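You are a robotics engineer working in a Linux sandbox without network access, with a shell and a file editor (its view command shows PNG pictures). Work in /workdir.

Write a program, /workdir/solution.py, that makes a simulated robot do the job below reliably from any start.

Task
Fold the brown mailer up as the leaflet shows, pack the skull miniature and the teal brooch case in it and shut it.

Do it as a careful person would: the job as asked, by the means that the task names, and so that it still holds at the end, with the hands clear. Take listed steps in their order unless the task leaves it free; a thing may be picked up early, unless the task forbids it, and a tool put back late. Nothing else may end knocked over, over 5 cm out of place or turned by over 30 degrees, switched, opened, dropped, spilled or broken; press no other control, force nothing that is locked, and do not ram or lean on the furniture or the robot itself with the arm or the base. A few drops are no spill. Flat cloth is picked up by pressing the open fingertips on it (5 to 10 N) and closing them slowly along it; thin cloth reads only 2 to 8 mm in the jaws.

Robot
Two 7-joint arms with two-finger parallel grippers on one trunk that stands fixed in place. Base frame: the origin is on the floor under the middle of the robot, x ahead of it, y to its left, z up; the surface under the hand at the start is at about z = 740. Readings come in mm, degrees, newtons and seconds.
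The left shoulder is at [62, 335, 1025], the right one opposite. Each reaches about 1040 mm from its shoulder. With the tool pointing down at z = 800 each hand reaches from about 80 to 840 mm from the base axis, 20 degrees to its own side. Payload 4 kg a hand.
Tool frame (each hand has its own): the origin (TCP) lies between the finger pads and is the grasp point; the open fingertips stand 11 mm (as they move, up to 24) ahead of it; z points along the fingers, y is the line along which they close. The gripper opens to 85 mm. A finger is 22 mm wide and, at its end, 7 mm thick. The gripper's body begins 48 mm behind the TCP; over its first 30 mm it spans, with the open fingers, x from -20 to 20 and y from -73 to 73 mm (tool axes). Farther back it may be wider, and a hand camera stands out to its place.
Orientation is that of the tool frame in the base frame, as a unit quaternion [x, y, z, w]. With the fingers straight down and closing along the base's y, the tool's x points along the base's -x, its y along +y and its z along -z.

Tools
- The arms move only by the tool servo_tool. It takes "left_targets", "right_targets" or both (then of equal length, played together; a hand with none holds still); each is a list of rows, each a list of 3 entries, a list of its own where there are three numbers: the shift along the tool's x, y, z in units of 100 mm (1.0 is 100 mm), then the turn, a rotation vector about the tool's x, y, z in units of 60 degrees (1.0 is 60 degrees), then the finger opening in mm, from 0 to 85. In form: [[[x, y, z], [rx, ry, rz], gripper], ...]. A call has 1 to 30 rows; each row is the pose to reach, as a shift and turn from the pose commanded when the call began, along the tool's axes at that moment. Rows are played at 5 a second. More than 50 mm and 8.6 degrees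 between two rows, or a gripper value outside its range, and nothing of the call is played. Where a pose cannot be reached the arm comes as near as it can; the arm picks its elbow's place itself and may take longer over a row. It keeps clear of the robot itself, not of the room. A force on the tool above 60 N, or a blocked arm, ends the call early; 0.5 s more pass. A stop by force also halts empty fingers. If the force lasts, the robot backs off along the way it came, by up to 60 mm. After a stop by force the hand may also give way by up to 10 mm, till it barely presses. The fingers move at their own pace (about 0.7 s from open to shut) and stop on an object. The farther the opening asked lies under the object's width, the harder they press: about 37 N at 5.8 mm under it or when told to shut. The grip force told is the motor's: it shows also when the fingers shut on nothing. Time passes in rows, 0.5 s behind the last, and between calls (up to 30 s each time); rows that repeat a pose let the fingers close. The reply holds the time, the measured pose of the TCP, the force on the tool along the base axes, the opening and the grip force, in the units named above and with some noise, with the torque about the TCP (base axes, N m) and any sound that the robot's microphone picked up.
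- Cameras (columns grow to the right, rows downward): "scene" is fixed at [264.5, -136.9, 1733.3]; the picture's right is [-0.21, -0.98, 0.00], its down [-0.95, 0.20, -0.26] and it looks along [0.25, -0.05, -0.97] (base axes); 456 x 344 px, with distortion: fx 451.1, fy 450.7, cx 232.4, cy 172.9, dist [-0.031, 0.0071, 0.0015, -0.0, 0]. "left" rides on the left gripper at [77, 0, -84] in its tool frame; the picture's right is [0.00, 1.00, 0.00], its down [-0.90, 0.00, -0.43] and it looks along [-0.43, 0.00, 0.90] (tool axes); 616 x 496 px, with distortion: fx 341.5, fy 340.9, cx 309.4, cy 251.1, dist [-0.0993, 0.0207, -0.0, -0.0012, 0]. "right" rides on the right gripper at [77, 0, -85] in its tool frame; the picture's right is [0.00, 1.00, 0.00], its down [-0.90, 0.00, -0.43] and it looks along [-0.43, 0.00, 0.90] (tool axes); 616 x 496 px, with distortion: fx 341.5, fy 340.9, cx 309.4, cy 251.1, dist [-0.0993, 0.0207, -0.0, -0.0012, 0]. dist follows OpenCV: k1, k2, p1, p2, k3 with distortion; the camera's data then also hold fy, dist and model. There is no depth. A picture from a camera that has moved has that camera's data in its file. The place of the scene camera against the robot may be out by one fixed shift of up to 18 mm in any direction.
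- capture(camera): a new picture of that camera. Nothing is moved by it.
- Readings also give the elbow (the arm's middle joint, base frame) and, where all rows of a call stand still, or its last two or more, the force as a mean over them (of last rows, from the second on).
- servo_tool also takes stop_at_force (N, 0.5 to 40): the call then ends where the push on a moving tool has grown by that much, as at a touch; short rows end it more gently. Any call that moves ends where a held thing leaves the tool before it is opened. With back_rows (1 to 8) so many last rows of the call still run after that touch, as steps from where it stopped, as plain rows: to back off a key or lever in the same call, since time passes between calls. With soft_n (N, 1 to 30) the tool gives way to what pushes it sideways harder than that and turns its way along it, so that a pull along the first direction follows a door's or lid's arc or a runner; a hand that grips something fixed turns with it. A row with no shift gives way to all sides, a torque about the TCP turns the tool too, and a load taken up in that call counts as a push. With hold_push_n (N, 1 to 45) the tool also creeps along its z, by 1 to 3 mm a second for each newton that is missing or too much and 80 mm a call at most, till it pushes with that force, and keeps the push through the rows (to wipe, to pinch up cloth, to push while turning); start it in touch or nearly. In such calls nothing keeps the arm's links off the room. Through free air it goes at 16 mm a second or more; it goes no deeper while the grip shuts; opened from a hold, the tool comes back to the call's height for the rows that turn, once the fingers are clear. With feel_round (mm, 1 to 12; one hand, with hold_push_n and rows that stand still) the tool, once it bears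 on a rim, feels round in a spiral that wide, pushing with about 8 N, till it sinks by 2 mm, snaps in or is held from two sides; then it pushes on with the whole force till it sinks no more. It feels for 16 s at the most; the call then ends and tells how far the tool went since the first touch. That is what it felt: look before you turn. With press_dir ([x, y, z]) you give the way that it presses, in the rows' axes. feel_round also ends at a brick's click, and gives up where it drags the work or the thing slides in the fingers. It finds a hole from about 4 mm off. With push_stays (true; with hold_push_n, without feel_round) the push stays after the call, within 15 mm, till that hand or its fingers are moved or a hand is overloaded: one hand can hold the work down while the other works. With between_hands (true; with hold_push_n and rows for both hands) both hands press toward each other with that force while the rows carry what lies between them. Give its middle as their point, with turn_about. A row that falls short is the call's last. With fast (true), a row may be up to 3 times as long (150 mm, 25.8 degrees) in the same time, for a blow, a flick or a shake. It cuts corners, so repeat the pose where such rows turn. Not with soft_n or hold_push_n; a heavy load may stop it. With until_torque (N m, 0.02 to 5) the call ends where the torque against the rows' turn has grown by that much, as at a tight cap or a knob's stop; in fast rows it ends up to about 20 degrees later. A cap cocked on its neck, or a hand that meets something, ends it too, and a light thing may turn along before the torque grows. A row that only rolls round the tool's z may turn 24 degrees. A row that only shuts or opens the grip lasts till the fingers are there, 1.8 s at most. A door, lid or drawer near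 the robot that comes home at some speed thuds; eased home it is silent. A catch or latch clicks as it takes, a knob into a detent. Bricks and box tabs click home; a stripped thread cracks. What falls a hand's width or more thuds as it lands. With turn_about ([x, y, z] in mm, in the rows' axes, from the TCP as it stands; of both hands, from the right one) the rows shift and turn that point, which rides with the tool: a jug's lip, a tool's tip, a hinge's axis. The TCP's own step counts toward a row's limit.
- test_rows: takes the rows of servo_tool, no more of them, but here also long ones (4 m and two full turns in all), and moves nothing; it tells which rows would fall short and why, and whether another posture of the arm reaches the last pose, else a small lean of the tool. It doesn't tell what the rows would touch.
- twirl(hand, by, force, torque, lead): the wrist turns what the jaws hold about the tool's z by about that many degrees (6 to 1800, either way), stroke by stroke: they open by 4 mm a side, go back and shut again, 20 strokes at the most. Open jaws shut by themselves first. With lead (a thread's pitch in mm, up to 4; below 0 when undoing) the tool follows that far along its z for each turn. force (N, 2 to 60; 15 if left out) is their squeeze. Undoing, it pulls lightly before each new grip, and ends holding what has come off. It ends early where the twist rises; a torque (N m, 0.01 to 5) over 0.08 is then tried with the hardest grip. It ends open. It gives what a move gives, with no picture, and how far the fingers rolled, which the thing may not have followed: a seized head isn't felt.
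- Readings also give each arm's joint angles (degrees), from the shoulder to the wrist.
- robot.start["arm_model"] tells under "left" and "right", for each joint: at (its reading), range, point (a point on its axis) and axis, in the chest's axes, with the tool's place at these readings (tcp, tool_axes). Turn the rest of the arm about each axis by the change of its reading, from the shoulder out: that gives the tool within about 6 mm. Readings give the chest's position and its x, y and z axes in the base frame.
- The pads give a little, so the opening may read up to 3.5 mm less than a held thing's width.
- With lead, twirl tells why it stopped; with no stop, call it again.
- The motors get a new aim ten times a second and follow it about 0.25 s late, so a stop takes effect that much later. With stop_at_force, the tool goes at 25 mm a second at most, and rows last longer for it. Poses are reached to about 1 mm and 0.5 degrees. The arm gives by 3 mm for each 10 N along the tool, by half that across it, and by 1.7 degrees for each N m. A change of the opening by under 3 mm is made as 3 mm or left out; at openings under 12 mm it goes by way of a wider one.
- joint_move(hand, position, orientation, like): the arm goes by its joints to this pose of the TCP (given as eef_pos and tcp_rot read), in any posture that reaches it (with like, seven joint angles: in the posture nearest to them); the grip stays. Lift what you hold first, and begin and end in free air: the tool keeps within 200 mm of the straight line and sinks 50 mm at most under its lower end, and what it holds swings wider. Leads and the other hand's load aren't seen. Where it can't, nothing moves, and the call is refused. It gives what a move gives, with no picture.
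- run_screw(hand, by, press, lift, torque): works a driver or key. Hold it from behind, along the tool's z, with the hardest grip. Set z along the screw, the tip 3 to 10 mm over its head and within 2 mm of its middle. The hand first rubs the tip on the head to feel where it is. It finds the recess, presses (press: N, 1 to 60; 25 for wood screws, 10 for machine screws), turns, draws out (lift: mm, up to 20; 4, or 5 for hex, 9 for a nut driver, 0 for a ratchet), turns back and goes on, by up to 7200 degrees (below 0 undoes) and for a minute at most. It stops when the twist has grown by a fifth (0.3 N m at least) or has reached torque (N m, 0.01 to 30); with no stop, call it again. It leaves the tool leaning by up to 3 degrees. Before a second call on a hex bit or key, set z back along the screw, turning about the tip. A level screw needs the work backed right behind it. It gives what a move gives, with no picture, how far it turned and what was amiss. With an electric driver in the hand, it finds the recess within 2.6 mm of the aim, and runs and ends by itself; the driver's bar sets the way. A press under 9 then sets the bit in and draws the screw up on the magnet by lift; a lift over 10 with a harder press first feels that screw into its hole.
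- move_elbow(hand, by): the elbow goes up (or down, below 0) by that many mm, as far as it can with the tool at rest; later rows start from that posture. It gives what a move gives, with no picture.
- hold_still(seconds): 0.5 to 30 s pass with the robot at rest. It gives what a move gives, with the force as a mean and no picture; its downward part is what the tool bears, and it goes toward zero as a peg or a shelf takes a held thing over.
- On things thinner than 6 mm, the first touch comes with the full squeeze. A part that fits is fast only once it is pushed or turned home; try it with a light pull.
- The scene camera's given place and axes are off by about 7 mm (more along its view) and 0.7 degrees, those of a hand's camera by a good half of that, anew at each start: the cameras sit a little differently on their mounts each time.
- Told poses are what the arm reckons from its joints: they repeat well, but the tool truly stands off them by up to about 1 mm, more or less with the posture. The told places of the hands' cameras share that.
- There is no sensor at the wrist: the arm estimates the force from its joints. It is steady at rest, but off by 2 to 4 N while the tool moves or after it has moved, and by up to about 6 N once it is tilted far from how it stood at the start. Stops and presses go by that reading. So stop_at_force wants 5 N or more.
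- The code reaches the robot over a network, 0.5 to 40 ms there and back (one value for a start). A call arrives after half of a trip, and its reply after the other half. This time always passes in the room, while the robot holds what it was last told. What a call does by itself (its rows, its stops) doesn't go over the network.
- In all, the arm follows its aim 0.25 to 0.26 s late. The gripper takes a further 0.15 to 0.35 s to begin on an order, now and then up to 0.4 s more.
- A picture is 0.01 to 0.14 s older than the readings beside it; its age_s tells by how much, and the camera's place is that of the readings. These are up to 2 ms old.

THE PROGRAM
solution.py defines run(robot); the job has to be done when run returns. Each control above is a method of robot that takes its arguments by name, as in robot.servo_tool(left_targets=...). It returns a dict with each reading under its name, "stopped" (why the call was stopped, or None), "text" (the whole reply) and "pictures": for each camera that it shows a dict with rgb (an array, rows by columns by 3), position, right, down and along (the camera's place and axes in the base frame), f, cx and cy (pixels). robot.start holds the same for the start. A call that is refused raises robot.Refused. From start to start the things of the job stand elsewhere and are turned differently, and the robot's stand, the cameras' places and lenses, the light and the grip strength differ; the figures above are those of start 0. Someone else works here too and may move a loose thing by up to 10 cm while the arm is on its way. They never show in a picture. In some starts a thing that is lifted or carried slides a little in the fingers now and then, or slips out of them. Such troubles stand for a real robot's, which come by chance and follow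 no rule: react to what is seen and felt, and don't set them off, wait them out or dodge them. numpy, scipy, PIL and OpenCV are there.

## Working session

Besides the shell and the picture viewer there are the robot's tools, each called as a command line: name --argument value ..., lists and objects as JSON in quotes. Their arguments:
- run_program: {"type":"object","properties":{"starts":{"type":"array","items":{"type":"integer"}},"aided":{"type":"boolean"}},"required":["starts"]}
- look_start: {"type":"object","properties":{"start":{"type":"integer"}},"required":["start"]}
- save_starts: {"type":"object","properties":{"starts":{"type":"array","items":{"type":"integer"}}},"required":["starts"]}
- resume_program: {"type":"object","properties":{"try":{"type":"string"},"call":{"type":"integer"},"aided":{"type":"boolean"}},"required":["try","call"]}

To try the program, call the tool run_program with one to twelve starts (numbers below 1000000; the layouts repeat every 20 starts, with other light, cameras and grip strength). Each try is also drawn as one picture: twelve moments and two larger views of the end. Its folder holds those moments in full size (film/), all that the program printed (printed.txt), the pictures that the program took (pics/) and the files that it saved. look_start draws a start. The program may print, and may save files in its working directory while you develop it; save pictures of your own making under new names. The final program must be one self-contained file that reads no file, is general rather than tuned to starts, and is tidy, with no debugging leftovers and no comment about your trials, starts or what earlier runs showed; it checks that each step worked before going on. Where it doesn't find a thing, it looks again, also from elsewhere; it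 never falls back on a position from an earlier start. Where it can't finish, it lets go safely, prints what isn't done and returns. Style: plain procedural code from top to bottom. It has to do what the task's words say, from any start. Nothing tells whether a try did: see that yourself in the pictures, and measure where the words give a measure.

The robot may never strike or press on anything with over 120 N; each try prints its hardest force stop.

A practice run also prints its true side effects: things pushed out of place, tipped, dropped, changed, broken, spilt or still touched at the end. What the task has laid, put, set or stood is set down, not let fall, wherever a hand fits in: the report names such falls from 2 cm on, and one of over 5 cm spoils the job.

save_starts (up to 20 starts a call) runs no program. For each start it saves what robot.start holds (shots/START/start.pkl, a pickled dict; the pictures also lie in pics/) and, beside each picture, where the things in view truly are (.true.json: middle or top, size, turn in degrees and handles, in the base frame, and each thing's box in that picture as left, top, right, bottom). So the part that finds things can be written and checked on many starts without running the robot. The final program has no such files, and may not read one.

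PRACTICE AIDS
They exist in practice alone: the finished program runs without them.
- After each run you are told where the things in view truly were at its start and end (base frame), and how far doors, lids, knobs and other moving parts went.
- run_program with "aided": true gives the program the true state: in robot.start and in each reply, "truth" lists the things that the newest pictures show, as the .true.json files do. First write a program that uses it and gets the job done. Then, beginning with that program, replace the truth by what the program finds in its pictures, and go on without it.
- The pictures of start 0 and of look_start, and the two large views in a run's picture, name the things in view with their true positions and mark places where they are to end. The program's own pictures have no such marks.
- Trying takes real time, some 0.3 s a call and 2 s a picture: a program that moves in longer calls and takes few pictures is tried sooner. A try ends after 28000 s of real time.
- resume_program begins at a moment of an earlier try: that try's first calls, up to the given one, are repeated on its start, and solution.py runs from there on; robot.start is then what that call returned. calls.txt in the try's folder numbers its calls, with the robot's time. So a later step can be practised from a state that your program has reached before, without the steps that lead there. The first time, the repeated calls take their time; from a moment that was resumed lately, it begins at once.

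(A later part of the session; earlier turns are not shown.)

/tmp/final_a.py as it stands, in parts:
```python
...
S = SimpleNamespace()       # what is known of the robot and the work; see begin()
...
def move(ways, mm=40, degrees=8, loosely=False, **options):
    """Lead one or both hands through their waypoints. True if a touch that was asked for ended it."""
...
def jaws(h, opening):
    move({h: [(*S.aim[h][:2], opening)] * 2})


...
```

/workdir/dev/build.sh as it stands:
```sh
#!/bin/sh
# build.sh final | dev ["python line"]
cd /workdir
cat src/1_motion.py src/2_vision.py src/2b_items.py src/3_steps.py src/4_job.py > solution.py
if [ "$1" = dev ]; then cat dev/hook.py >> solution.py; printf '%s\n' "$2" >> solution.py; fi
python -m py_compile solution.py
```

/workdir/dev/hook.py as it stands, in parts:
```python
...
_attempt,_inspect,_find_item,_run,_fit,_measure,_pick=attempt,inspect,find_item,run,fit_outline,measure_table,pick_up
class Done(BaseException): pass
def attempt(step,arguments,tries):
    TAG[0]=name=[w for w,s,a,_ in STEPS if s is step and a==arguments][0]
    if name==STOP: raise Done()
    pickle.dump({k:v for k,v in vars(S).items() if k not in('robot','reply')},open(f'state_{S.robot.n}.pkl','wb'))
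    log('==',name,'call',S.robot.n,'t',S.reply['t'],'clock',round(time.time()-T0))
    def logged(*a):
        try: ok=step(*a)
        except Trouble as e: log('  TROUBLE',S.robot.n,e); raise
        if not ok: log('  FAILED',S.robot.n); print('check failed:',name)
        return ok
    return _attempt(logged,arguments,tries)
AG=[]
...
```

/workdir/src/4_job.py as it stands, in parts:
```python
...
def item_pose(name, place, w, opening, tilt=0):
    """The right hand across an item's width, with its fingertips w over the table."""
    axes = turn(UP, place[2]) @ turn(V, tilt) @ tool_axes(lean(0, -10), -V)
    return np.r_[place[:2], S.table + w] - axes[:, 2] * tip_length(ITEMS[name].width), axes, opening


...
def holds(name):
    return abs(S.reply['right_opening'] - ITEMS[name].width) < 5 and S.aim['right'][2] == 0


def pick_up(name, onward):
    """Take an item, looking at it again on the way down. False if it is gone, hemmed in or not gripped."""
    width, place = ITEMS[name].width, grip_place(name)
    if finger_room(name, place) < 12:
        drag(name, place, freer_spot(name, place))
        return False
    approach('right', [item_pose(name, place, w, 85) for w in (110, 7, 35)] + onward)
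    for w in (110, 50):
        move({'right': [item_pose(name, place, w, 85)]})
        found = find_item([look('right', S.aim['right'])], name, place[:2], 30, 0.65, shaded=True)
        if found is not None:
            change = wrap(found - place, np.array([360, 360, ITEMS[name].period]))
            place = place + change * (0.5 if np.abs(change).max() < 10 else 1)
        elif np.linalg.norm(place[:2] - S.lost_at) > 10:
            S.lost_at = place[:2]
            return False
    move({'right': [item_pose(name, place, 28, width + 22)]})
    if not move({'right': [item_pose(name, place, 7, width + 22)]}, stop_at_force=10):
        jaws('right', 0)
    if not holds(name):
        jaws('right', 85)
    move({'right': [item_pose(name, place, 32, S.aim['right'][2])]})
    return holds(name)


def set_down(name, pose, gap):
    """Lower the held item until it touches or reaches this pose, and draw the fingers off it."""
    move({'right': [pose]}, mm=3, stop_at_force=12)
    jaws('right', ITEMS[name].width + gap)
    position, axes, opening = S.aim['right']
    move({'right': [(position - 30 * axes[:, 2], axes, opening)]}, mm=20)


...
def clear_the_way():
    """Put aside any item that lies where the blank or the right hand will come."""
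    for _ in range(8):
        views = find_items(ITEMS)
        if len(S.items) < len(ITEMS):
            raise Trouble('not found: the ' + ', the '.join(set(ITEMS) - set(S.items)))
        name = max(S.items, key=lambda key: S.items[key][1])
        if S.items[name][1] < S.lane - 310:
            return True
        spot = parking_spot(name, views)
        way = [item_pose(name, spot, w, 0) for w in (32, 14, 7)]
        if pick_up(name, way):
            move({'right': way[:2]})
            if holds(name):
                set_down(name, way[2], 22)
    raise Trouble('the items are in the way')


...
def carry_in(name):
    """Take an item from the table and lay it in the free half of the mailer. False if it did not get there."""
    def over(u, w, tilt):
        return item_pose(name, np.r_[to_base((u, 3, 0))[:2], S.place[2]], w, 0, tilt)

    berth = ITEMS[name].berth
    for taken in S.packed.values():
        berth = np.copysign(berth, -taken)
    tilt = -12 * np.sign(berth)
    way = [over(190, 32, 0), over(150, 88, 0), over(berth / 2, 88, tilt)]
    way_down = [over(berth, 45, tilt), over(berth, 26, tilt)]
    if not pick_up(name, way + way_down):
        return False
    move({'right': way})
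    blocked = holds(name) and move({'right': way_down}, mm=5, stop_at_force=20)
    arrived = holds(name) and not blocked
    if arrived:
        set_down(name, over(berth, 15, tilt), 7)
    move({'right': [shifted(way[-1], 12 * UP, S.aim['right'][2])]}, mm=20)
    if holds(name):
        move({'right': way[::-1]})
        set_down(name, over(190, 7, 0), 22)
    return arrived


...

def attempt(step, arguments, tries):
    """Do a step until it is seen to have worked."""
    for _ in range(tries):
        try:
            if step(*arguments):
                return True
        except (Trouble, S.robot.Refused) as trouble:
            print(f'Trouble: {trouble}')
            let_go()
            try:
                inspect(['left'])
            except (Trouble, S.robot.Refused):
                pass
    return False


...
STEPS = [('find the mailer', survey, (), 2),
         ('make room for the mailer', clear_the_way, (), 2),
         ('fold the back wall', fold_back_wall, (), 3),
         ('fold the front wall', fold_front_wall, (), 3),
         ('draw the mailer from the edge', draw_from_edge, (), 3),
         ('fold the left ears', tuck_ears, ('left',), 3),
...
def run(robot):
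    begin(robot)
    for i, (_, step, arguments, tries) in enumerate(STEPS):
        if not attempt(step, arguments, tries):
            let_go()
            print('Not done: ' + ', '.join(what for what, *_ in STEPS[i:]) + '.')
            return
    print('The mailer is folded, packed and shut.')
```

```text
truly, parts that move: brown mailer left outer wall turns from 90 (shut) to 0 (open) degrees: -0 at the start, -0 to 90.3 on the way, 89.5 at the end; brown mailer left front ear turns from 90 (shut) to 0 (open) degrees: -0 at the start, -64.3 to 170.8 on the way, 89.4 at the end; brown mailer left wall top turns from 90 (shut) to 0 (open) degrees: -0 at the start, -0 to 99.2 on the way, 93.7 at the end; brown mailer left inner wall turns from 90 (shut) to 0 (open) degrees: -0 at the start, -0 to 101.2 on the way, 85.5 at the end; brown mailer front wall turns from 90 (shut) to 0 (open) degrees: 0 at the start, 0 to 156.8 on the way, 89.1 at the end; brown mailer left back ear turns from 90 (shut) to 0 (open) degrees: 0 at the start, -78.8 to 165.2 on the way, 89.5 at the end; brown mailer back wall turns from 90 (shut) to 0 (open) degrees: -0 at the start, -0 to 165 on the way, 91.3 at the end; brown mailer left lid wing turns from 90 (shut) to 0 (open) degrees: 0 at the start, 0 to 172 on the way, 99.8 at the end
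The mailer is folded, packed and shut.

start 4636: the program ran to its end; ended at 669 s after 342 calls; force stops 0; side effects: none; picture: runs/066_start4636/film.png
truly, at the start (base frame, mm): brown mailer middle [546.0, -17.0, 741.0], turned -106.0 degrees; skull miniature middle [556.0, -278.0, 748.0], turned -129.0 degrees; brown mailer inside top [549.0, -18.0, 743.0], turned -106.0 degrees; teal brooch case middle [574.0, -388.0, 748.0], turned 111.0 degrees; brown mailer left front ear middle [497.0, 103.0, 741.0], turned to -0.0 degrees (shut 90.0, open 0.0); brown mailer left outer wall middle [576.0, 91.0, 741.0], turned to -0.0 degrees (shut 90.0, open 0.0); brown mailer left wall top middle [585.0, 122.0, 741.0], turned to -0.0 degrees (shut 90.0, open 0.0); brown mailer left inner wall middle [594.0, 152.0, 741.0], turned to -0.0 degrees (shut 90.0, open 0.0); brown mailer front wall middle [468.0, 5.0, 741.0], turned to 0.0 degrees (shut 90.0, open 0.0); brown mailer left back ear middle [650.0, 60.0, 741.0], turned to 0.0 degrees (shut 90.0, open 0.0); press platen middle [598.0, 255.0, 761.0], turned 0.0 degrees; leaflet middle [780.0, -429.0, 873.0], turned -90.0 degrees; brown mailer back wall middle [623.0, -39.0, 741.0], turned to -0.0 degrees (shut 90.0, open 0.0); brown mailer left lid wing middle [725.0, 29.0, 741.0], turned to 0.0 degrees (shut 90.0, open 0.0); brown mailer right front ear middle [442.0, -94.0, 741.0], turned to -0.0 degrees (shut 90.0, open 0.0); brown mailer right outer wall middle [515.0, -126.0, 741.0], turned to -0.0 degrees (shut 90.0, open 0.0)
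truly, at the end (base frame, mm): brown mailer middle [507.0, -27.0, 741.0], turned -93.0 degrees; brown mailer right wall top middle [503.0, -107.0, 799.0], turned to 91.5 degrees (shut 90.0, open 0.0); brown mailer left wall top middle [511.0, 54.0, 799.0], turned to 92.2 degrees (shut 90.0, open 0.0); brown mailer right lid wing middle [505.0, -94.0, 777.0], turned to 103.3 degrees (shut 90.0, open 0.0); brown mailer left lid wing middle [511.0, 42.0, 777.0], turned to 98.8 degrees (shut 90.0, open 0.0); brown mailer right outer wall middle [503.0, -110.0, 771.0], turned to 89.5 degrees (shut 90.0, open 0.0); brown mailer left outer wall middle [511.0, 57.0, 771.0], turned to 89.5 degrees (shut 90.0, open 0.0); brown mailer right inner wall middle [503.0, -103.0, 771.0], turned to 87.8 degrees (shut 90.0, open 0.0); brown mailer left inner wall middle [511.0, 50.0, 771.0], turned to 87.1 degrees (shut 90.0, open 0.0); brown mailer lid middle [508.0, -27.0, 798.0], turned to 91.0 degrees (shut 90.0, open 0.0); brown mailer back wall middle [558.0, -29.0, 771.0], turned to 91.2 degrees (shut 90.0, open 0.0); brown mailer tuck flap middle [458.0, -24.0, 770.0], turned to 88.5 degrees (shut 90.0, open 0.0); brown mailer front wall middle [455.0, -24.0, 770.0], turned to 89.2 degrees (shut 90.0, open 0.0); press platen middle [598.0, 255.0, 761.0], turned 0.0 degrees; yellow painting block middle [500.0, 440.0, 749.0], turned -90.0 degrees; leaflet middle [780.0, -429.0, 873.0], turned -90.0 degrees
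truly, parts that move: brown mailer left front ear turns from 90 (shut) to 0 (open) degrees: -0 at the start, -75.3 to 172 on the way, 89.4 at the end; brown mailer left outer wall turns from 90 (shut) to 0 (open) degrees: -0 at the start, -0 to 90.3 on the way, 89.5 at the end; brown mailer left wall top turns from 90 (shut) to 0 (open) degrees: -0 at the start, -0 to 99.2 on the way, 92.2 at the end; brown mailer left inner wall turns from 90 (shut) to 0 (open) degrees: -0 at the start, -0 to 109 on the way, 87.1 at the end; brown mailer front wall turns from 90 (shut) to 0 (open) degrees: 0 at the start, 0 to 160.2 on the way, 89.2 at the end; brown mailer left back ear turns from 90 (shut) to 0 (open) degrees: 0 at the start, -78.8 to 160.6 on the way, 89.5 at the end; brown mailer back wall turns from 90 (shut) to 0 (open) degrees: -0 at the start, -0 to 165 on the way, 91.2 at the end; brown mailer left lid wing turns from 90 (shut) to 0 (open) degrees: 0 at the start, 0 to 172 on the way, 98.8 at the end
The mailer is folded, packed and shut.

start 5747: the program ran to its end; ended at 613 s after 303 calls; force stops 0; side effects: none; picture: runs/066_start5747/film.png
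truly, at the start (base frame, mm): brown mailer middle [597.0, 99.0, 741.0], turned -94.0 degrees; skull miniature middle [571.0, -261.0, 748.0], turned 143.0 degrees; brown mailer inside top [601.0, 99.0, 743.0], turned -94.0 degrees; teal brooch case middle [553.0, -165.0, 748.0], turned 123.0 degrees; brown mailer left front ear middle [525.0, 207.0, 741.0], turned to -0.0 degrees (shut 90.0, open 0.0); brown mailer left wall top middle [607.0, 244.0, 741.0], turned to -0.0 degrees (shut 90.0, open 0.0); brown mailer left outer wall middle [604.0, 212.0, 741.0], turned to -0.0 degrees (shut 90.0, open 0.0); brown mailer left inner wall middle [609.0, 275.0, 741.0], turned to -0.0 degrees (shut 90.0, open 0.0); brown mailer front wall middle [517.0, 105.0, 741.0], turned to 0.0 degrees (shut 90.0, open 0.0); press platen middle [598.0, 405.0, 761.0], turned 0.0 degrees; brown mailer left back ear middle [683.0, 196.0, 741.0], turned to 0.0 degrees (shut 90.0, open 0.0); brown mailer right front ear middle [511.0, 3.0, 741.0], turned to -0.0 degrees (shut 90.0, open 0.0); brown mailer back wall middle [677.0, 94.0, 741.0], turned to -0.0 degrees (shut 90.0, open 0.0); leaflet middle [771.0, -253.0, 873.0], turned -97.0 degrees; brown mailer right outer wall middle [589.0, -13.0, 741.0], turned to -0.0 degrees (shut 90.0, open 0.0); brown mailer left lid wing middle [762.0, 181.0, 741.0], turned to 0.0 degrees (shut 90.0, open 0.0)
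truly, at the end (base frame, mm): brown mailer left wall top middle [514.0, 169.0, 799.0], turned to 92.6 degrees (shut 90.0, open 0.0); brown mailer right wall top middle [507.0, 9.0, 799.0], turned to 93.1 degrees (shut 90.0, open 0.0); brown mailer left lid wing middle [514.0, 157.0, 777.0], turned to 99.9 degrees (shut 90.0, open 0.0); brown mailer left outer wall middle [514.0, 172.0, 771.0], turned to 89.5 degrees (shut 90.0, open 0.0); brown mailer right lid wing middle [509.0, 22.0, 777.0], turned to 103.3 degrees (shut 90.0, open 0.0); brown mailer right outer wall middle [507.0, 5.0, 771.0], turned to 89.5 degrees (shut 90.0, open 0.0); brown mailer left inner wall middle [513.0, 165.0, 771.0], turned to 86.7 degrees (shut 90.0, open 0.0); brown mailer right inner wall middle [507.0, 12.0, 771.0], turned to 86.2 degrees (shut 90.0, open 0.0); brown mailer left front ear middle [484.0, 170.0, 769.0], turned to 89.4 degrees (shut 90.0, open 0.0); brown mailer lid middle [511.0, 89.0, 797.0], turned to 91.3 degrees (shut 90.0, open 0.0); brown mailer back wall middle [561.0, 87.0, 771.0], turned to 91.1 degrees (shut 90.0, open 0.0); brown mailer tuck flap middle [462.0, 91.0, 770.0], turned to 88.3 degrees (shut 90.0, open 0.0); brown mailer front wall middle [459.0, 91.0, 770.0], turned to 89.3 degrees (shut 90.0, open 0.0); press platen middle [598.0, 405.0, 761.0], turned 0.0 degrees; leaflet middle [770.0, -257.0, 873.0], turned -97.0 degrees; yellow painting block middle [500.0, 590.0, 749.0], turned -90.0 degrees
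truly, parts that move: brown mailer left front ear turns from 90 (shut) to 0 (open) degrees: -0 at the start, -66 to 172 on the way, 89.4 at the end; brown mailer left wall top turns from 90 (shut) to 0 (open) degrees: -0 at the start, -0 to 99.2 on the way, 92.6 at the end; brown mailer left outer wall turns from 90 (shut) to 0 (open) degrees: -0 at the start, -0 to 90.3 on the way, 89.5 at the end; brown mailer left inner wall turns from 90 (shut) to 0 (open) degrees: -0 at the start, -0 to 109.6 on the way, 86.7 at the end; brown mailer front wall turns from 90 (shut) to 0 (open) degrees: 0 at the start, 0 to 157.3 on the way, 89.3 at the end; brown mailer left back ear turns from 90 (shut) to 0 (open) degrees: 0 at the start, -78.8 to 163.6 on the way, 89.5 at the end; brown mailer right front ear turns from 90 (shut) to 0 (open) degrees: -0 at the start, -55.6 to 172 on the way, 89.4 at the end; brown mailer back wall turns from 90 (shut) to 0 (open) degrees: -0 at the start, -0 to 165 on the way, 91.1 at the end
The mailer is folded, packed and shut.

start 6858: the program ran to its end; ended at 620 s after 303 calls; force stops 0; side effects: none; picture: runs/066_start6858/film.png
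truly, at the start (base frame, mm): brown mailer middle [589.0, 18.0, 741.0], turned -86.0 degrees; skull miniature middle [520.0, -220.0, 748.0], turned -165.0 degrees; brown mailer inside top [593.0, 19.0, 743.0], turned -86.0 degrees; teal brooch case middle [613.0, -260.0, 748.0], turned 87.0 degrees; brown mailer left front ear middle [504.0, 116.0, 741.0], turned to -0.0 degrees (shut 90.0, open 0.0); brown mailer left outer wall middle [583.0, 131.0, 741.0], turned to -0.0 degrees (shut 90.0, open 0.0); brown mailer left wall top middle [581.0, 163.0, 741.0], turned to -0.0 degrees (shut 90.0, open 0.0); brown mailer left inner wall middle [579.0, 194.0, 741.0], turned to -0.0 degrees (shut 90.0, open 0.0); brown mailer front wall middle [509.0, 13.0, 741.0], turned to 0.0 degrees (shut 90.0, open 0.0); brown mailer right inner wall middle [600.0, -158.0, 741.0], turned to -0.0 degrees (shut 90.0, open 0.0); brown mailer right front ear middle [517.0, -89.0, 741.0], turned to -0.0 degrees (shut 90.0, open 0.0); brown mailer left back ear middle [662.0, 125.0, 741.0], turned to 0.0 degrees (shut 90.0, open 0.0); brown mailer right wall top middle [598.0, -126.0, 741.0], turned to -0.0 degrees (shut 90.0, open 0.0); brown mailer right outer wall middle [596.0, -94.0, 741.0], turned to -0.0 degrees (shut 90.0, open 0.0); brown mailer back wall middle [670.0, 23.0, 741.0], turned to -0.0 degrees (shut 90.0, open 0.0); brown mailer left lid wing middle [743.0, 121.0, 741.0], turned to 0.0 degrees (shut 90.0, open 0.0)
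truly, at the end (base frame, mm): brown mailer right wall top middle [510.0, -12.0, 800.0], turned to 89.5 degrees (shut 90.0, open 0.0); brown mailer left wall top middle [514.0, 149.0, 799.0], turned to 94.2 degrees (shut 90.0, open 0.0); brown mailer right lid wing middle [511.0, 1.0, 777.0], turned to 103.3 degrees (shut 90.0, open 0.0); brown mailer left lid wing middle [515.0, 137.0, 777.0], turned to 98.7 degrees (shut 90.0, open 0.0); brown mailer right outer wall middle [510.0, -15.0, 771.0], turned to 89.5 degrees (shut 90.0, open 0.0); brown mailer left outer wall middle [515.0, 152.0, 771.0], turned to 89.5 degrees (shut 90.0, open 0.0); brown mailer right inner wall middle [510.0, -8.0, 771.0], turned to 89.8 degrees (shut 90.0, open 0.0); brown mailer left inner wall middle [514.0, 145.0, 771.0], turned to 85.1 degrees (shut 90.0, open 0.0); brown mailer left front ear middle [485.0, 149.0, 769.0], turned to 89.4 degrees (shut 90.0, open 0.0); brown mailer lid middle [513.0, 68.0, 798.0], turned to 91.0 degrees (shut 90.0, open 0.0); brown mailer back wall middle [563.0, 67.0, 771.0], turned to 91.2 degrees (shut 90.0, open 0.0); brown mailer tuck flap middle [463.0, 70.0, 770.0], turned to 88.5 degrees (shut 90.0, open 0.0); brown mailer front wall middle [460.0, 70.0, 770.0], turned to 89.1 degrees (shut 90.0, open 0.0); press platen middle [598.0, 355.0, 761.0], turned 0.0 degrees; yellow painting block middle [500.0, 540.0, 749.0], turned -90.0 degrees; leaflet middle [802.0, -325.0, 873.0], turned -90.0 degrees
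truly, parts that move: brown mailer left front ear turns from 90 (shut) to 0 (open) degrees: -0 at the start, -67.5 to 171.6 on the way, 89.4 at the end; brown mailer left outer wall turns from 90 (shut) to 0 (open) degrees: -0 at the start, -0 to 90.3 on the way, 89.5 at the end; brown mailer left wall top turns from 90 (shut) to 0 (open) degrees: -0 at the start, -0 to 99 on the way, 94.2 at the end; brown mailer left inner wall turns from 90 (shut) to 0 (open) degrees: -0 at the start, -0 to 107.6 on the way, 85.1 at the end; brown mailer front wall turns from 90 (shut) to 0 (open) degrees: 0 at the start, 0 to 157.8 on the way, 89.1 at the end; brown mailer right inner wall turns from 90 (shut) to 0 (open) degrees: -0 at the start, -0 to 108.8 on the way, 89.8 at the end; brown mailer right front ear turns from 90 (shut) to 0 (open) degrees: -0 at the start, -56.4 to 171 on the way, 89.4 at the end; brown mailer left back ear turns from 90 (shut) to 0 (open) degrees: 0 at the start, -78.8 to 162.1 on the way, 89.5 at the end
The mailer is folded, packed and shut.

start 7969: the program ran to its end; ended at 628 s after 323 calls; force stops 0; side effects: none; picture: runs/066_start7969/film.png
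truly, at the start (base frame, mm): brown mailer middle [534.0, 51.0, 741.0], turned -64.0 degrees; skull miniature middle [509.0, -217.0, 748.0], turned -139.0 degrees; brown mailer inside top [538.0, 53.0, 743.0], turned -64.0 degrees; teal brooch case middle [616.0, -231.0, 748.0], turned 44.0 degrees; brown mailer left front ear middle [418.0, 109.0, 741.0], turned to -0.0 degrees (shut 90.0, open 0.0); brown mailer left outer wall middle [485.0, 152.0, 741.0], turned to -0.0 degrees (shut 90.0, open 0.0); brown mailer left wall top middle [471.0, 182.0, 741.0], turned to -0.0 degrees (shut 90.0, open 0.0); brown mailer right front ear middle [508.0, -75.0, 741.0], turned to -0.0 degrees (shut 90.0, open 0.0); brown mailer left inner wall middle [457.0, 210.0, 741.0], turned to -0.0 degrees (shut 90.0, open 0.0); brown mailer front wall middle [462.0, 16.0, 741.0], turned to 0.0 degrees (shut 90.0, open 0.0); brown mailer right inner wall middle [611.0, -108.0, 741.0], turned to -0.0 degrees (shut 90.0, open 0.0); leaflet middle [772.0, -281.0, 873.0], turned -92.0 degrees; brown mailer left back ear middle [561.0, 178.0, 741.0], turned to 0.0 degrees (shut 90.0, open 0.0); brown mailer right wall top middle [597.0, -79.0, 741.0], turned to -0.0 degrees (shut 90.0, open 0.0); brown mailer back wall middle [607.0, 86.0, 741.0], turned to -0.0 degrees (shut 90.0, open 0.0); brown mailer right outer wall middle [583.0, -50.0, 741.0], turned to -0.0 degrees (shut 90.0, open 0.0)
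truly, at the end (base frame, mm): brown mailer middle [510.0, 80.0, 741.0], turned -91.0 degrees; brown mailer left wall top middle [511.0, 160.0, 799.0], turned to 92.5 degrees (shut 90.0, open 0.0); brown mailer right wall top middle [509.0, 0.0, 799.0], turned to 92.0 degrees (shut 90.0, open 0.0); brown mailer left lid wing middle [512.0, 149.0, 777.0], turned to 99.1 degrees (shut 90.0, open 0.0); brown mailer right lid wing middle [510.0, 13.0, 777.0], turned to 103.3 degrees (shut 90.0, open 0.0); brown mailer left outer wall middle [511.0, 164.0, 771.0], turned to 89.5 degrees (shut 90.0, open 0.0); brown mailer right outer wall middle [509.0, -3.0, 771.0], turned to 89.5 degrees (shut 90.0, open 0.0); brown mailer left inner wall middle [511.0, 156.0, 771.0], turned to 86.8 degrees (shut 90.0, open 0.0); brown mailer right inner wall middle [509.0, 4.0, 771.0], turned to 87.3 degrees (shut 90.0, open 0.0); brown mailer lid middle [511.0, 80.0, 797.0], turned to 91.2 degrees (shut 90.0, open 0.0); brown mailer back wall middle [561.0, 80.0, 771.0], turned to 91.2 degrees (shut 90.0, open 0.0); brown mailer tuck flap middle [461.0, 81.0, 770.0], turned to 88.3 degrees (shut 90.0, open 0.0); brown mailer front wall middle [458.0, 81.0, 770.0], turned to 89.2 degrees (shut 90.0, open 0.0); press platen middle [598.0, 405.0, 761.0], turned 0.0 degrees; leaflet middle [772.0, -281.0, 873.0], turned -92.0 degrees; yellow painting block middle [500.0, 590.0, 749.0], turned -90.0 degrees
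truly, parts that move: brown mailer left front ear turns from 90 (shut) to 0 (open) degrees: -0 at the start, -65.1 to 171.8 on the way, 89.4 at the end; brown mailer left outer wall turns from 90 (shut) to 0 (open) degrees: -0 at the start, -0 to 90.3 on the way, 89.5 at the end; brown mailer left wall top turns from 90 (shut) to 0 (open) degrees: -0 at the start, -0 to 99.3 on the way, 92.5 at the end; brown mailer right front ear turns from 90 (shut) to 0 (open) degrees: -0 at the start, -55.1 to 171.9 on the way, 89.4 at the end; brown mailer left inner wall turns from 90 (shut) to 0 (open) degrees: -0 at the start, -0 to 109.4 on the way, 86.8 at the end; brown mailer front wall turns from 90 (shut) to 0 (open) degrees: 0 at the start, 0 to 157 on the way, 89.2 at the end; brown mailer right inner wall turns from 90 (shut) to 0 (open) degrees: -0 at the start, -0 to 107 on the way, 87.3 at the end; brown mailer left back ear turns from 90 (shut) to 0 (open) degrees: 0 at the start, -78.8 to 162.8 on the way, 89.5 at the end
The mailer is folded, packed and shut.

start 8070: the program ran to its end; ended at 659 s after 320 calls; force stops 0; side effects: none; picture: runs/066_start8070/film.png
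truly, at the start (base frame, mm): brown mailer middle [625.0, 102.0, 741.0], turned -50.0 degrees; skull miniature middle [593.0, -342.0, 748.0], turned 26.0 degrees; brown mailer inside top [628.0, 105.0, 743.0], turned -50.0 degrees; teal brooch case middle [493.0, -151.0, 748.0], turned -137.0 degrees; brown mailer left front ear middle [499.0, 131.0, 741.0], turned to -0.0 degrees (shut 90.0, open 0.0); brown mailer left outer wall middle [553.0, 189.0, 741.0], turned to -0.0 degrees (shut 90.0, open 0.0); brown mailer left wall top middle [533.0, 214.0, 741.0], turned to -0.0 degrees (shut 90.0, open 0.0); brown mailer front wall middle [563.0, 51.0, 741.0], turned to 0.0 degrees (shut 90.0, open 0.0); brown mailer left inner wall middle [513.0, 238.0, 741.0], turned to -0.0 degrees (shut 90.0, open 0.0); brown mailer left back ear middle [621.0, 232.0, 741.0], turned to 0.0 degrees (shut 90.0, open 0.0); brown mailer back wall middle [687.0, 154.0, 741.0], turned to -0.0 degrees (shut 90.0, open 0.0); brown mailer right front ear middle [630.0, -27.0, 741.0], turned to -0.0 degrees (shut 90.0, open 0.0); brown mailer right outer wall middle [697.0, 16.0, 741.0], turned to -0.0 degrees (shut 90.0, open 0.0); brown mailer left lid wing middle [689.0, 276.0, 741.0], turned to 0.0 degrees (shut 90.0, open 0.0); press platen middle [598.0, 355.0, 761.0], turned 0.0 degrees; brown mailer lid middle [748.0, 204.0, 741.0], turned to -0.0 degrees (shut 90.0, open 0.0)
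truly, at the end (base frame, mm): brown mailer middle [514.0, 72.0, 741.0], turned -92.0 degrees; brown mailer right wall top middle [511.0, -8.0, 799.0], turned to 91.2 degrees (shut 90.0, open 0.0); brown mailer left wall top middle [517.0, 152.0, 799.0], turned to 90.6 degrees (shut 90.0, open 0.0); brown mailer left lid wing middle [518.0, 140.0, 777.0], turned to 99.5 degrees (shut 90.0, open 0.0); brown mailer right lid wing middle [512.0, 5.0, 777.0], turned to 103.3 degrees (shut 90.0, open 0.0); brown mailer right outer wall middle [511.0, -12.0, 771.0], turned to 89.5 degrees (shut 90.0, open 0.0); brown mailer left outer wall middle [518.0, 155.0, 771.0], turned to 89.5 degrees (shut 90.0, open 0.0); brown mailer right inner wall middle [511.0, -4.0, 771.0], turned to 88.1 degrees (shut 90.0, open 0.0); brown mailer left inner wall middle [517.0, 148.0, 771.0], turned to 88.7 degrees (shut 90.0, open 0.0); brown mailer left front ear middle [488.0, 153.0, 769.0], turned to 89.4 degrees (shut 90.0, open 0.0); brown mailer lid middle [514.0, 72.0, 797.0], turned to 91.1 degrees (shut 90.0, open 0.0); brown mailer back wall middle [565.0, 70.0, 771.0], turned to 91.2 degrees (shut 90.0, open 0.0); brown mailer tuck flap middle [465.0, 74.0, 770.0], turned to 88.4 degrees (shut 90.0, open 0.0); brown mailer front wall middle [462.0, 74.0, 770.0], turned to 89.2 degrees (shut 90.0, open 0.0); press platen middle [600.0, 363.0, 761.0], turned -1.0 degrees; yellow painting block middle [500.0, 540.0, 749.0], turned -90.0 degrees
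truly, parts that move: brown mailer left front ear turns from 90 (shut) to 0 (open) degrees: -0 at the start, -67.8 to 172 on the way, 89.4 at the end; brown mailer left outer wall turns from 90 (shut) to 0 (open) degrees: -0 at the start, -0 to 90.3 on the way, 89.5 at the end; brown mailer left wall top turns from 90 (shut) to 0 (open) degrees: -0 at the start, -0 to 99.2 on the way, 90.6 at the end; brown mailer front wall turns from 90 (shut) to 0 (open) degrees: 0 at the start, 0 to 157.9 on the way, 89.2 at the end; brown mailer left inner wall turns from 90 (shut) to 0 (open) degrees: -0 at the start, -0 to 109.9 on the way, 88.7 at the end; brown mailer left back ear turns from 90 (shut) to 0 (open) degrees: 0 at the start, -77.2 to 159.9 on the way, 89.4 at the end; brown mailer back wall turns from 90 (shut) to 0 (open) degrees: -0 at the start, -0 to 163.3 on the way, 91.2 at the end; brown mailer right front ear turns from 90 (shut) to 0 (open) degrees: -0 at the start, -56.2 to 172 on the way, 89.4 at the end
The mailer is folded, packed and shut.

start 9181: the program ran to its end; ended at 638 s after 312 calls; force stops 0; side effects: none; picture: runs/066_start9181/film.png
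truly, at the start (base frame, mm): brown mailer middle [624.0, -6.0, 741.0], turned -90.0 degrees; skull miniature middle [575.0, -276.0, 748.0], turned 144.0 degrees; brown mailer inside top [628.0, -6.0, 743.0], turned -90.0 degrees; teal brooch case middle [537.0, -388.0, 748.0], turned -15.0 degrees; brown mailer left front ear middle [546.0, 97.0, 741.0], turned to -0.0 degrees (shut 90.0, open 0.0); brown mailer front wall middle [544.0, -6.0, 741.0], turned to 0.0 degrees (shut 90.0, open 0.0); brown mailer left outer wall middle [625.0, 106.0, 741.0], turned to -0.0 degrees (shut 90.0, open 0.0); brown mailer left wall top middle [626.0, 139.0, 741.0], turned to -0.0 degrees (shut 90.0, open 0.0); brown mailer left inner wall middle [626.0, 170.0, 741.0], turned to -0.0 degrees (shut 90.0, open 0.0); brown mailer left back ear middle [704.0, 95.0, 741.0], turned to 0.0 degrees (shut 90.0, open 0.0); brown mailer back wall middle [705.0, -7.0, 741.0], turned to -0.0 degrees (shut 90.0, open 0.0); brown mailer right front ear middle [544.0, -108.0, 741.0], turned to -0.0 degrees (shut 90.0, open 0.0); press platen middle [598.0, 305.0, 761.0], turned 0.0 degrees; brown mailer right outer wall middle [623.0, -119.0, 741.0], turned to -0.0 degrees (shut 90.0, open 0.0); brown mailer left lid wing middle [785.0, 85.0, 741.0], turned to 0.0 degrees (shut 90.0, open 0.0); brown mailer right wall top middle [623.0, -151.0, 741.0], turned to -0.0 degrees (shut 90.0, open 0.0)
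truly, at the end (base frame, mm): brown mailer left wall top middle [516.0, 101.0, 799.0], turned to 92.4 degrees (shut 90.0, open 0.0); brown mailer right wall top middle [512.0, -60.0, 799.0], turned to 92.9 degrees (shut 90.0, open 0.0); brown mailer left lid wing middle [517.0, 89.0, 776.0], turned to 98.3 degrees (shut 90.0, open 0.0); brown mailer left outer wall middle [516.0, 104.0, 771.0], turned to 89.5 degrees (shut 90.0, open 0.0); brown mailer right lid wing middle [513.0, -47.0, 777.0], turned to 103.3 degrees (shut 90.0, open 0.0); brown mailer left inner wall middle [516.0, 97.0, 771.0], turned to 86.9 degrees (shut 90.0, open 0.0); brown mailer right outer wall middle [512.0, -63.0, 771.0], turned to 89.5 degrees (shut 90.0, open 0.0); brown mailer right inner wall middle [512.0, -56.0, 771.0], turned to 86.3 degrees (shut 90.0, open 0.0); brown mailer left front ear middle [487.0, 101.0, 769.0], turned to 89.4 degrees (shut 90.0, open 0.0); brown mailer lid middle [514.0, 21.0, 797.0], turned to 91.4 degrees (shut 90.0, open 0.0); brown mailer back wall middle [565.0, 19.0, 771.0], turned to 91.3 degrees (shut 90.0, open 0.0); brown mailer tuck flap middle [465.0, 22.0, 769.0], turned to 88.2 degrees (shut 90.0, open 0.0); brown mailer front wall middle [462.0, 22.0, 770.0], turned to 89.2 degrees (shut 90.0, open 0.0); press platen middle [598.0, 305.0, 761.0], turned 0.0 degrees; leaflet middle [798.0, -356.0, 873.0], turned -91.0 degrees; yellow painting block middle [500.0, 490.0, 749.0], turned -90.0 degrees
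truly, parts that move: brown mailer left front ear turns from 90 (shut) to 0 (open) degrees: -0 at the start, -66.5 to 172 on the way, 89.4 at the end; brown mailer front wall turns from 90 (shut) to 0 (open) degrees: 0 at the start, 0 to 157.4 on the way, 89.2 at the end; brown mailer left outer wall turns from 90 (shut) to 0 (open) degrees: -0 at the start, -0 to 90.4 on the way, 89.5 at the end; brown mailer left wall top turns from 90 (shut) to 0 (open) degrees: -0 at the start, -0 to 99.3 on the way, 92.4 at the end; brown mailer left inner wall turns from 90 (shut) to 0 (open) degrees: -0 at the start, -0 to 109.3 on the way, 86.9 at the end; brown mailer left back ear turns from 90 (shut) to 0 (open) degrees: 0 at the start, -78.2 to 162.4 on the way, 89.5 at the end; brown mailer back wall turns from 90 (shut) to 0 (open) degrees: -0 at the start, -0 to 163.6 on the way, 91.3 at the end; brown mailer right front ear turns from 90 (shut) to 0 (open) degrees: -0 at the start, -55.3 to 170.9 on the way, 89.4 at the end
The mailer is folded, packed and shut.

start 10292: the program ran to its end; ended at 681 s after 329 calls; force stops 0; side effects: none; picture: runs/066_start10292/film.png
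truly, at the start (base frame, mm): brown mailer middle [593.0, 97.0, 741.0], turned 153.0 degrees; skull miniature middle [555.0, -234.0, 748.0], turned -17.0 degrees; brown mailer inside top [592.0, 93.0, 743.0], turned 153.0 degrees; teal brooch case middle [462.0, -343.0, 748.0], turned -7.0 degrees; brown mailer right outer wall middle [493.0, 148.0, 741.0], turned to -0.0 degrees (shut 90.0, open 0.0); brown mailer right wall top middle [464.0, 163.0, 741.0], turned to -0.0 degrees (shut 90.0, open 0.0); brown mailer right front ear middle [538.0, 214.0, 741.0], turned to -0.0 degrees (shut 90.0, open 0.0); brown mailer right inner wall middle [436.0, 177.0, 741.0], turned to -0.0 degrees (shut 90.0, open 0.0); brown mailer right back ear middle [466.0, 73.0, 741.0], turned to 0.0 degrees (shut 90.0, open 0.0); brown mailer front wall middle [630.0, 168.0, 741.0], turned to 0.0 degrees (shut 90.0, open 0.0); brown mailer back wall middle [557.0, 25.0, 741.0], turned to -0.0 degrees (shut 90.0, open 0.0); brown mailer right lid wing middle [438.0, -3.0, 741.0], turned to 0.0 degrees (shut 90.0, open 0.0); brown mailer lid middle [521.0, -45.0, 741.0], turned to -0.0 degrees (shut 90.0, open 0.0); brown mailer left front ear middle [721.0, 121.0, 741.0], turned to -0.0 degrees (shut 90.0, open 0.0); press platen middle [598.0, 355.0, 761.0], turned 0.0 degrees; leaflet middle [778.0, -293.0, 873.0], turned -88.0 degrees
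truly, at the end (base frame, mm): brown mailer left wall top middle [515.0, 154.0, 799.0], turned to 93.6 degrees (shut 90.0, open 0.0); brown mailer right wall top middle [508.0, -6.0, 799.0], turned to 90.9 degrees (shut 90.0, open 0.0); brown mailer left lid wing middle [516.0, 143.0, 777.0], turned to 98.4 degrees (shut 90.0, open 0.0); brown mailer right lid wing middle [510.0, 7.0, 777.0], turned to 103.3 degrees (shut 90.0, open 0.0); brown mailer left outer wall middle [515.0, 158.0, 771.0], turned to 89.5 degrees (shut 90.0, open 0.0); brown mailer right outer wall middle [508.0, -9.0, 771.0], turned to 89.5 degrees (shut 90.0, open 0.0); brown mailer left inner wall middle [515.0, 151.0, 771.0], turned to 85.7 degrees (shut 90.0, open 0.0); brown mailer right inner wall middle [509.0, -2.0, 771.0], turned to 88.4 degrees (shut 90.0, open 0.0); brown mailer lid middle [512.0, 74.0, 797.0], turned to 91.2 degrees (shut 90.0, open 0.0); brown mailer back wall middle [563.0, 72.0, 771.0], turned to 91.3 degrees (shut 90.0, open 0.0); brown mailer tuck flap middle [463.0, 76.0, 770.0], turned to 88.4 degrees (shut 90.0, open 0.0); brown mailer front wall middle [460.0, 76.0, 770.0], turned to 89.2 degrees (shut 90.0, open 0.0); press platen middle [598.0, 355.0, 761.0], turned 0.0 degrees; leaflet middle [778.0, -293.0, 873.0], turned -88.0 degrees; yellow painting block middle [500.0, 540.0, 749.0], turned -90.0 degrees
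truly, parts that move: brown mailer right outer wall turns from 90 (shut) to 0 (open) degrees: -0 at the start, -0.1 to 90.4 on the way, 89.5 at the end; brown mailer right wall top turns from 90 (shut) to 0 (open) degrees: -0 at the start, -0.4 to 98.9 on the way, 90.9 at the end; brown mailer right front ear turns from 90 (shut) to 0 (open) degrees: -0 at the start, -54.8 to 172 on the way, 89.4 at the end; brown mailer right inner wall turns from 90 (shut) to 0 (open) degrees: -0 at the start, -0 to 109.6 on the way, 88.4 at the end; brown mailer right back ear turns from 90 (shut) to 0 (open) degrees: 0 at the start, -78.8 to 162.6 on the way, 89.4 at the end; brown mailer front wall turns from 90 (shut) to 0 (open) degrees: 0 at the start, 0 to 157.1 on the way, 89.2 at the end; brown mailer back wall turns from 90 (shut) to 0 (open) degrees: -0 at the start, -0 to 164.4 on the way, 91.3 at the end; brown mailer right lid wing turns from 90 (shut) to 0 (open) degrees: 0 at the start, 0 to 172 on the way, 103.3 at the end
The mailer is folded, packed and shut.
```

```bash
cd /workdir; ls runs/066_start1203 runs/066_start1203/pics | tail -22; tail -8 runs/066_start1203/calls.txt | cut -c1-250; for r in runs/066_*; do echo $r $(grep -c . $r/calls.txt) clicks $(grep -ci click $r/calls.txt) held $(grep -ci 'held thing' $r/calls.txt) thud $(grep -ci thud $r/calls.txt); done
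```

```text
273_left.json
273_left.png
276_right.json
276_right.png
278_right.json
278_right.png
291_right.json
291_right.png
298_left.json
298_left.png
300_right.json
300_right.png
329_left.json
329_left.png
331_right.json
331_right.png
338_left.json
338_left.png
352_left.json
352_left.png
354_right.json
354_right.png
301 614.5 s servo_tool
302 619.0 s servo_tool
303 620.1 s servo_tool
304 621.1 s servo_tool
305 624.2 s servo_tool
306 624.2 s capture
307 629.2 s servo_tool
308 629.3 s capture
runs/066_start10292 329 clicks 0 held 0 thud 0
runs/066_start1203 308 clicks 0 held 0 thud 0
runs/066_start2414 345 clicks 0 held 0 thud 0
runs/066_start3525 356 clicks 0 held 0 thud 0
runs/066_start4636 342 clicks 0 held 0 thud 0
runs/066_start5747 303 clicks 0 held 0 thud 0
runs/066_start6858 303 clicks 0 held 0 thud 0
runs/066_start7969 323 clicks 0 held 0 thud 0
runs/066_start8070 320 clicks 0 held 0 thud 0
runs/066_start9181 312 clicks 0 held 0 thud 0
```

```bash
cd /workdir && cat > dev/ends.py <<'E'
import glob,sys,cv2,numpy as np
ims=[]
for r in sorted(glob.glob(f'/workdir/runs/{sys.argv[1]}_start*'),key=lambda r:int(r.split('start')[-1])):
    P=sorted(glob.glob(r+'/pics/*_right.png'))
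    for p in P[-2:]:
        im=cv2.imread(p)[20:300,260:600].copy(); cv2.putText(im,r.split('start')[-1],(3,16),0,.6,(0,255,255),2); ims.append(im)
while len(ims)%4: ims.append(ims[0]*0)
cv2.imwrite('/workdir/view/s.png',np.vstack([np.hstack(ims[i:i+4]) for i in range(0,len(ims),4)]))
E
python dev/ends.py 066; cat runs/066_*/printed.txt | sort | uniq -c
```

```text
     10 The mailer is folded, packed and shut.
```

View /workdir/view/s.png

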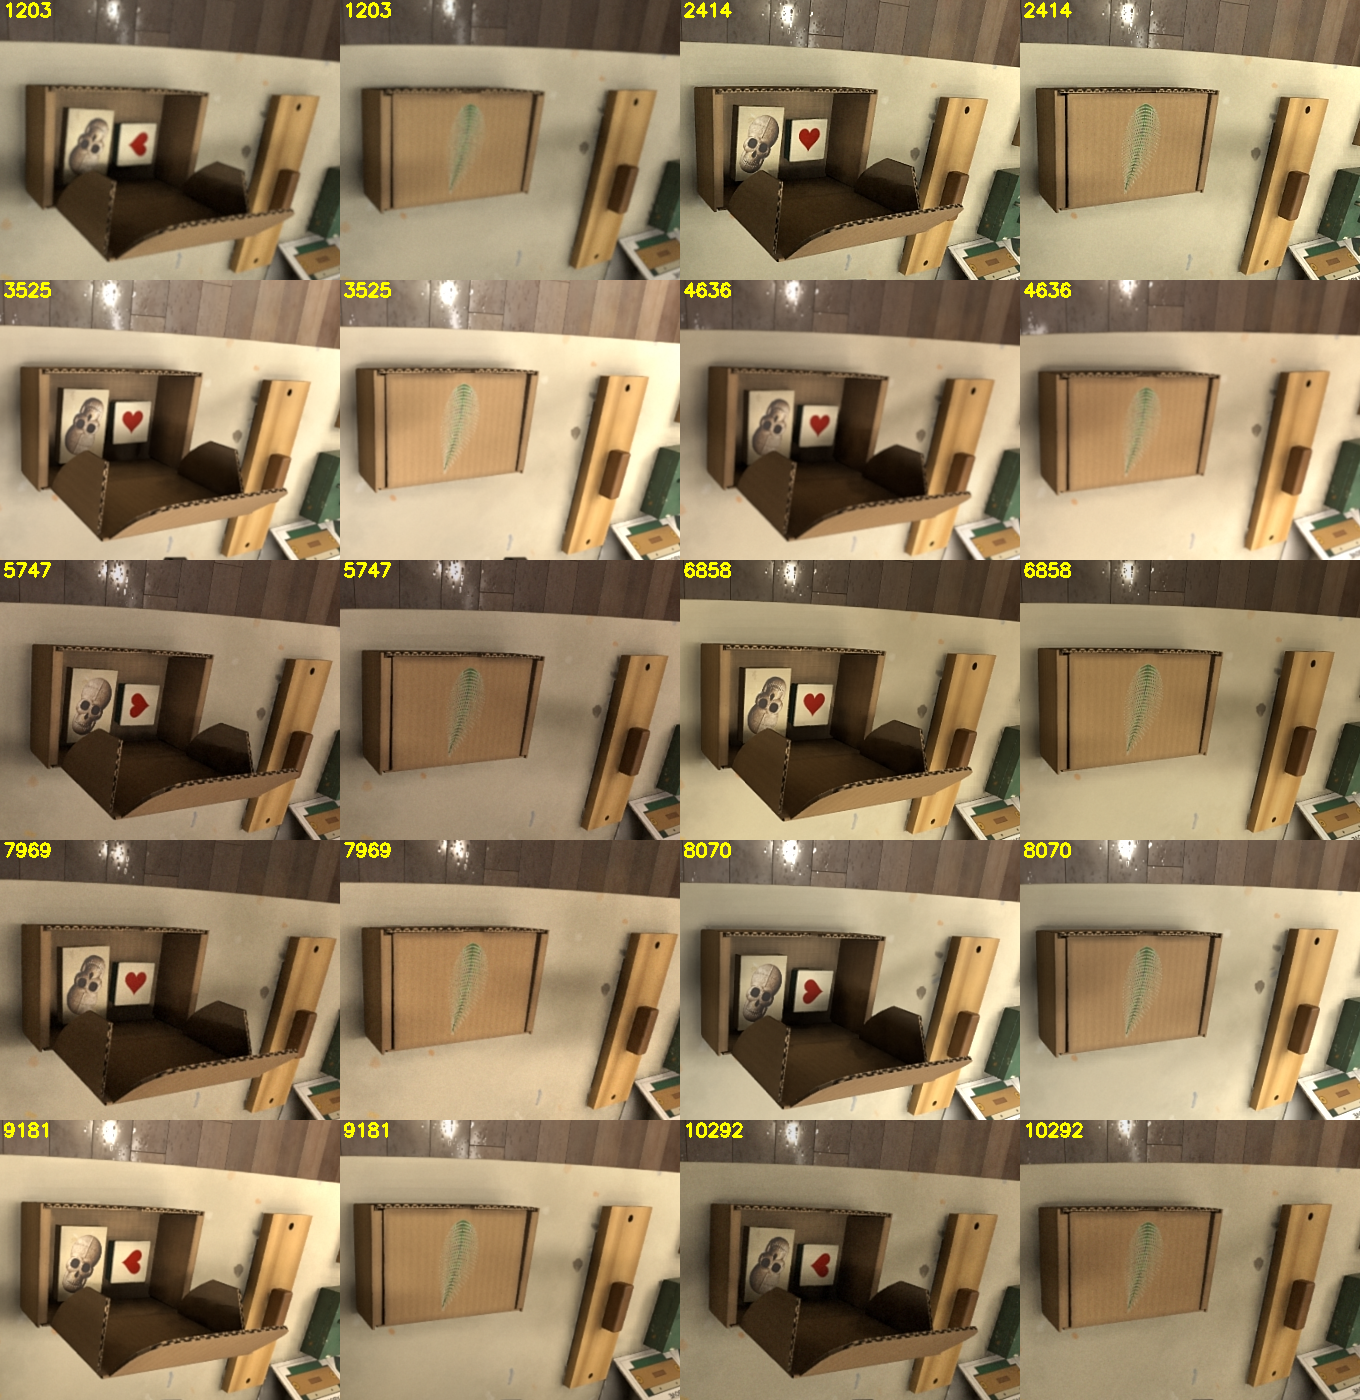

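```bash
cd /workdir && cp -r src /tmp/src_066 && python - <<'E'
def sub(p,a,b):
    s=open(p).read(); assert s.count(a)==1,a; open(p,'w').write(s.replace(a,b))
p='src/4_job.py'
sub(p,'''def pick_up(name, onward):''','''def still_holds(name):
    if not holds(name):
        print(f'The {name} slipped from the fingers.')
    return holds(name)


def pick_up(name, onward):''')
sub(p,'''    if not holds(name):
        jaws('right', 85)
    move({'right': [item_pose(name, place, 32, S.aim['right'][2])]})
    return holds(name)
''','''    gripped = holds(name)
    if not gripped:
        print(f'The fingers missed the {name}.')
        jaws('right', 85)
    move({'right': [item_pose(name, place, 32, S.aim['right'][2])]})
    return gripped and still_holds(name)
''')
sub(p,'''            if holds(name):
                set_down(name, way[2], 22)''','''            if still_holds(name):
                set_down(name, way[2], 22)''')
sub(p,"    arrived = holds(name) and not blocked","    arrived = still_holds(name) and not blocked")
sub(p,'''def attempt(step, arguments, tries):
    """Do a step until it is seen to have worked."""
    for _ in range(tries):
        try:''','''def attempt(what, step, arguments, tries):
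    """Do a step until it is seen to have worked."""
    for count in range(tries):
        if count:
            print(f'Once more: {what}.')
        try:''')
sub(p,'''    for i, (_, step, arguments, tries) in enumerate(STEPS):
        if not attempt(step, arguments, tries):''','''    for i, step in enumerate(STEPS):
        if not attempt(*step):''')
p='dev/hook.py'
sub(p,"def attempt(step,arguments,tries):","def attempt(what,step,arguments,tries):")
sub(p,"_attempt(logged,","_attempt(what,logged,")
E
dev/build.sh final; awk 'length>120{print FILENAME":"FNR}' solution.py; diff /tmp/final_a.py solution.py | grep -c '^[<>]'; cp solution.py /tmp/final_b.py
```

```text
26
```

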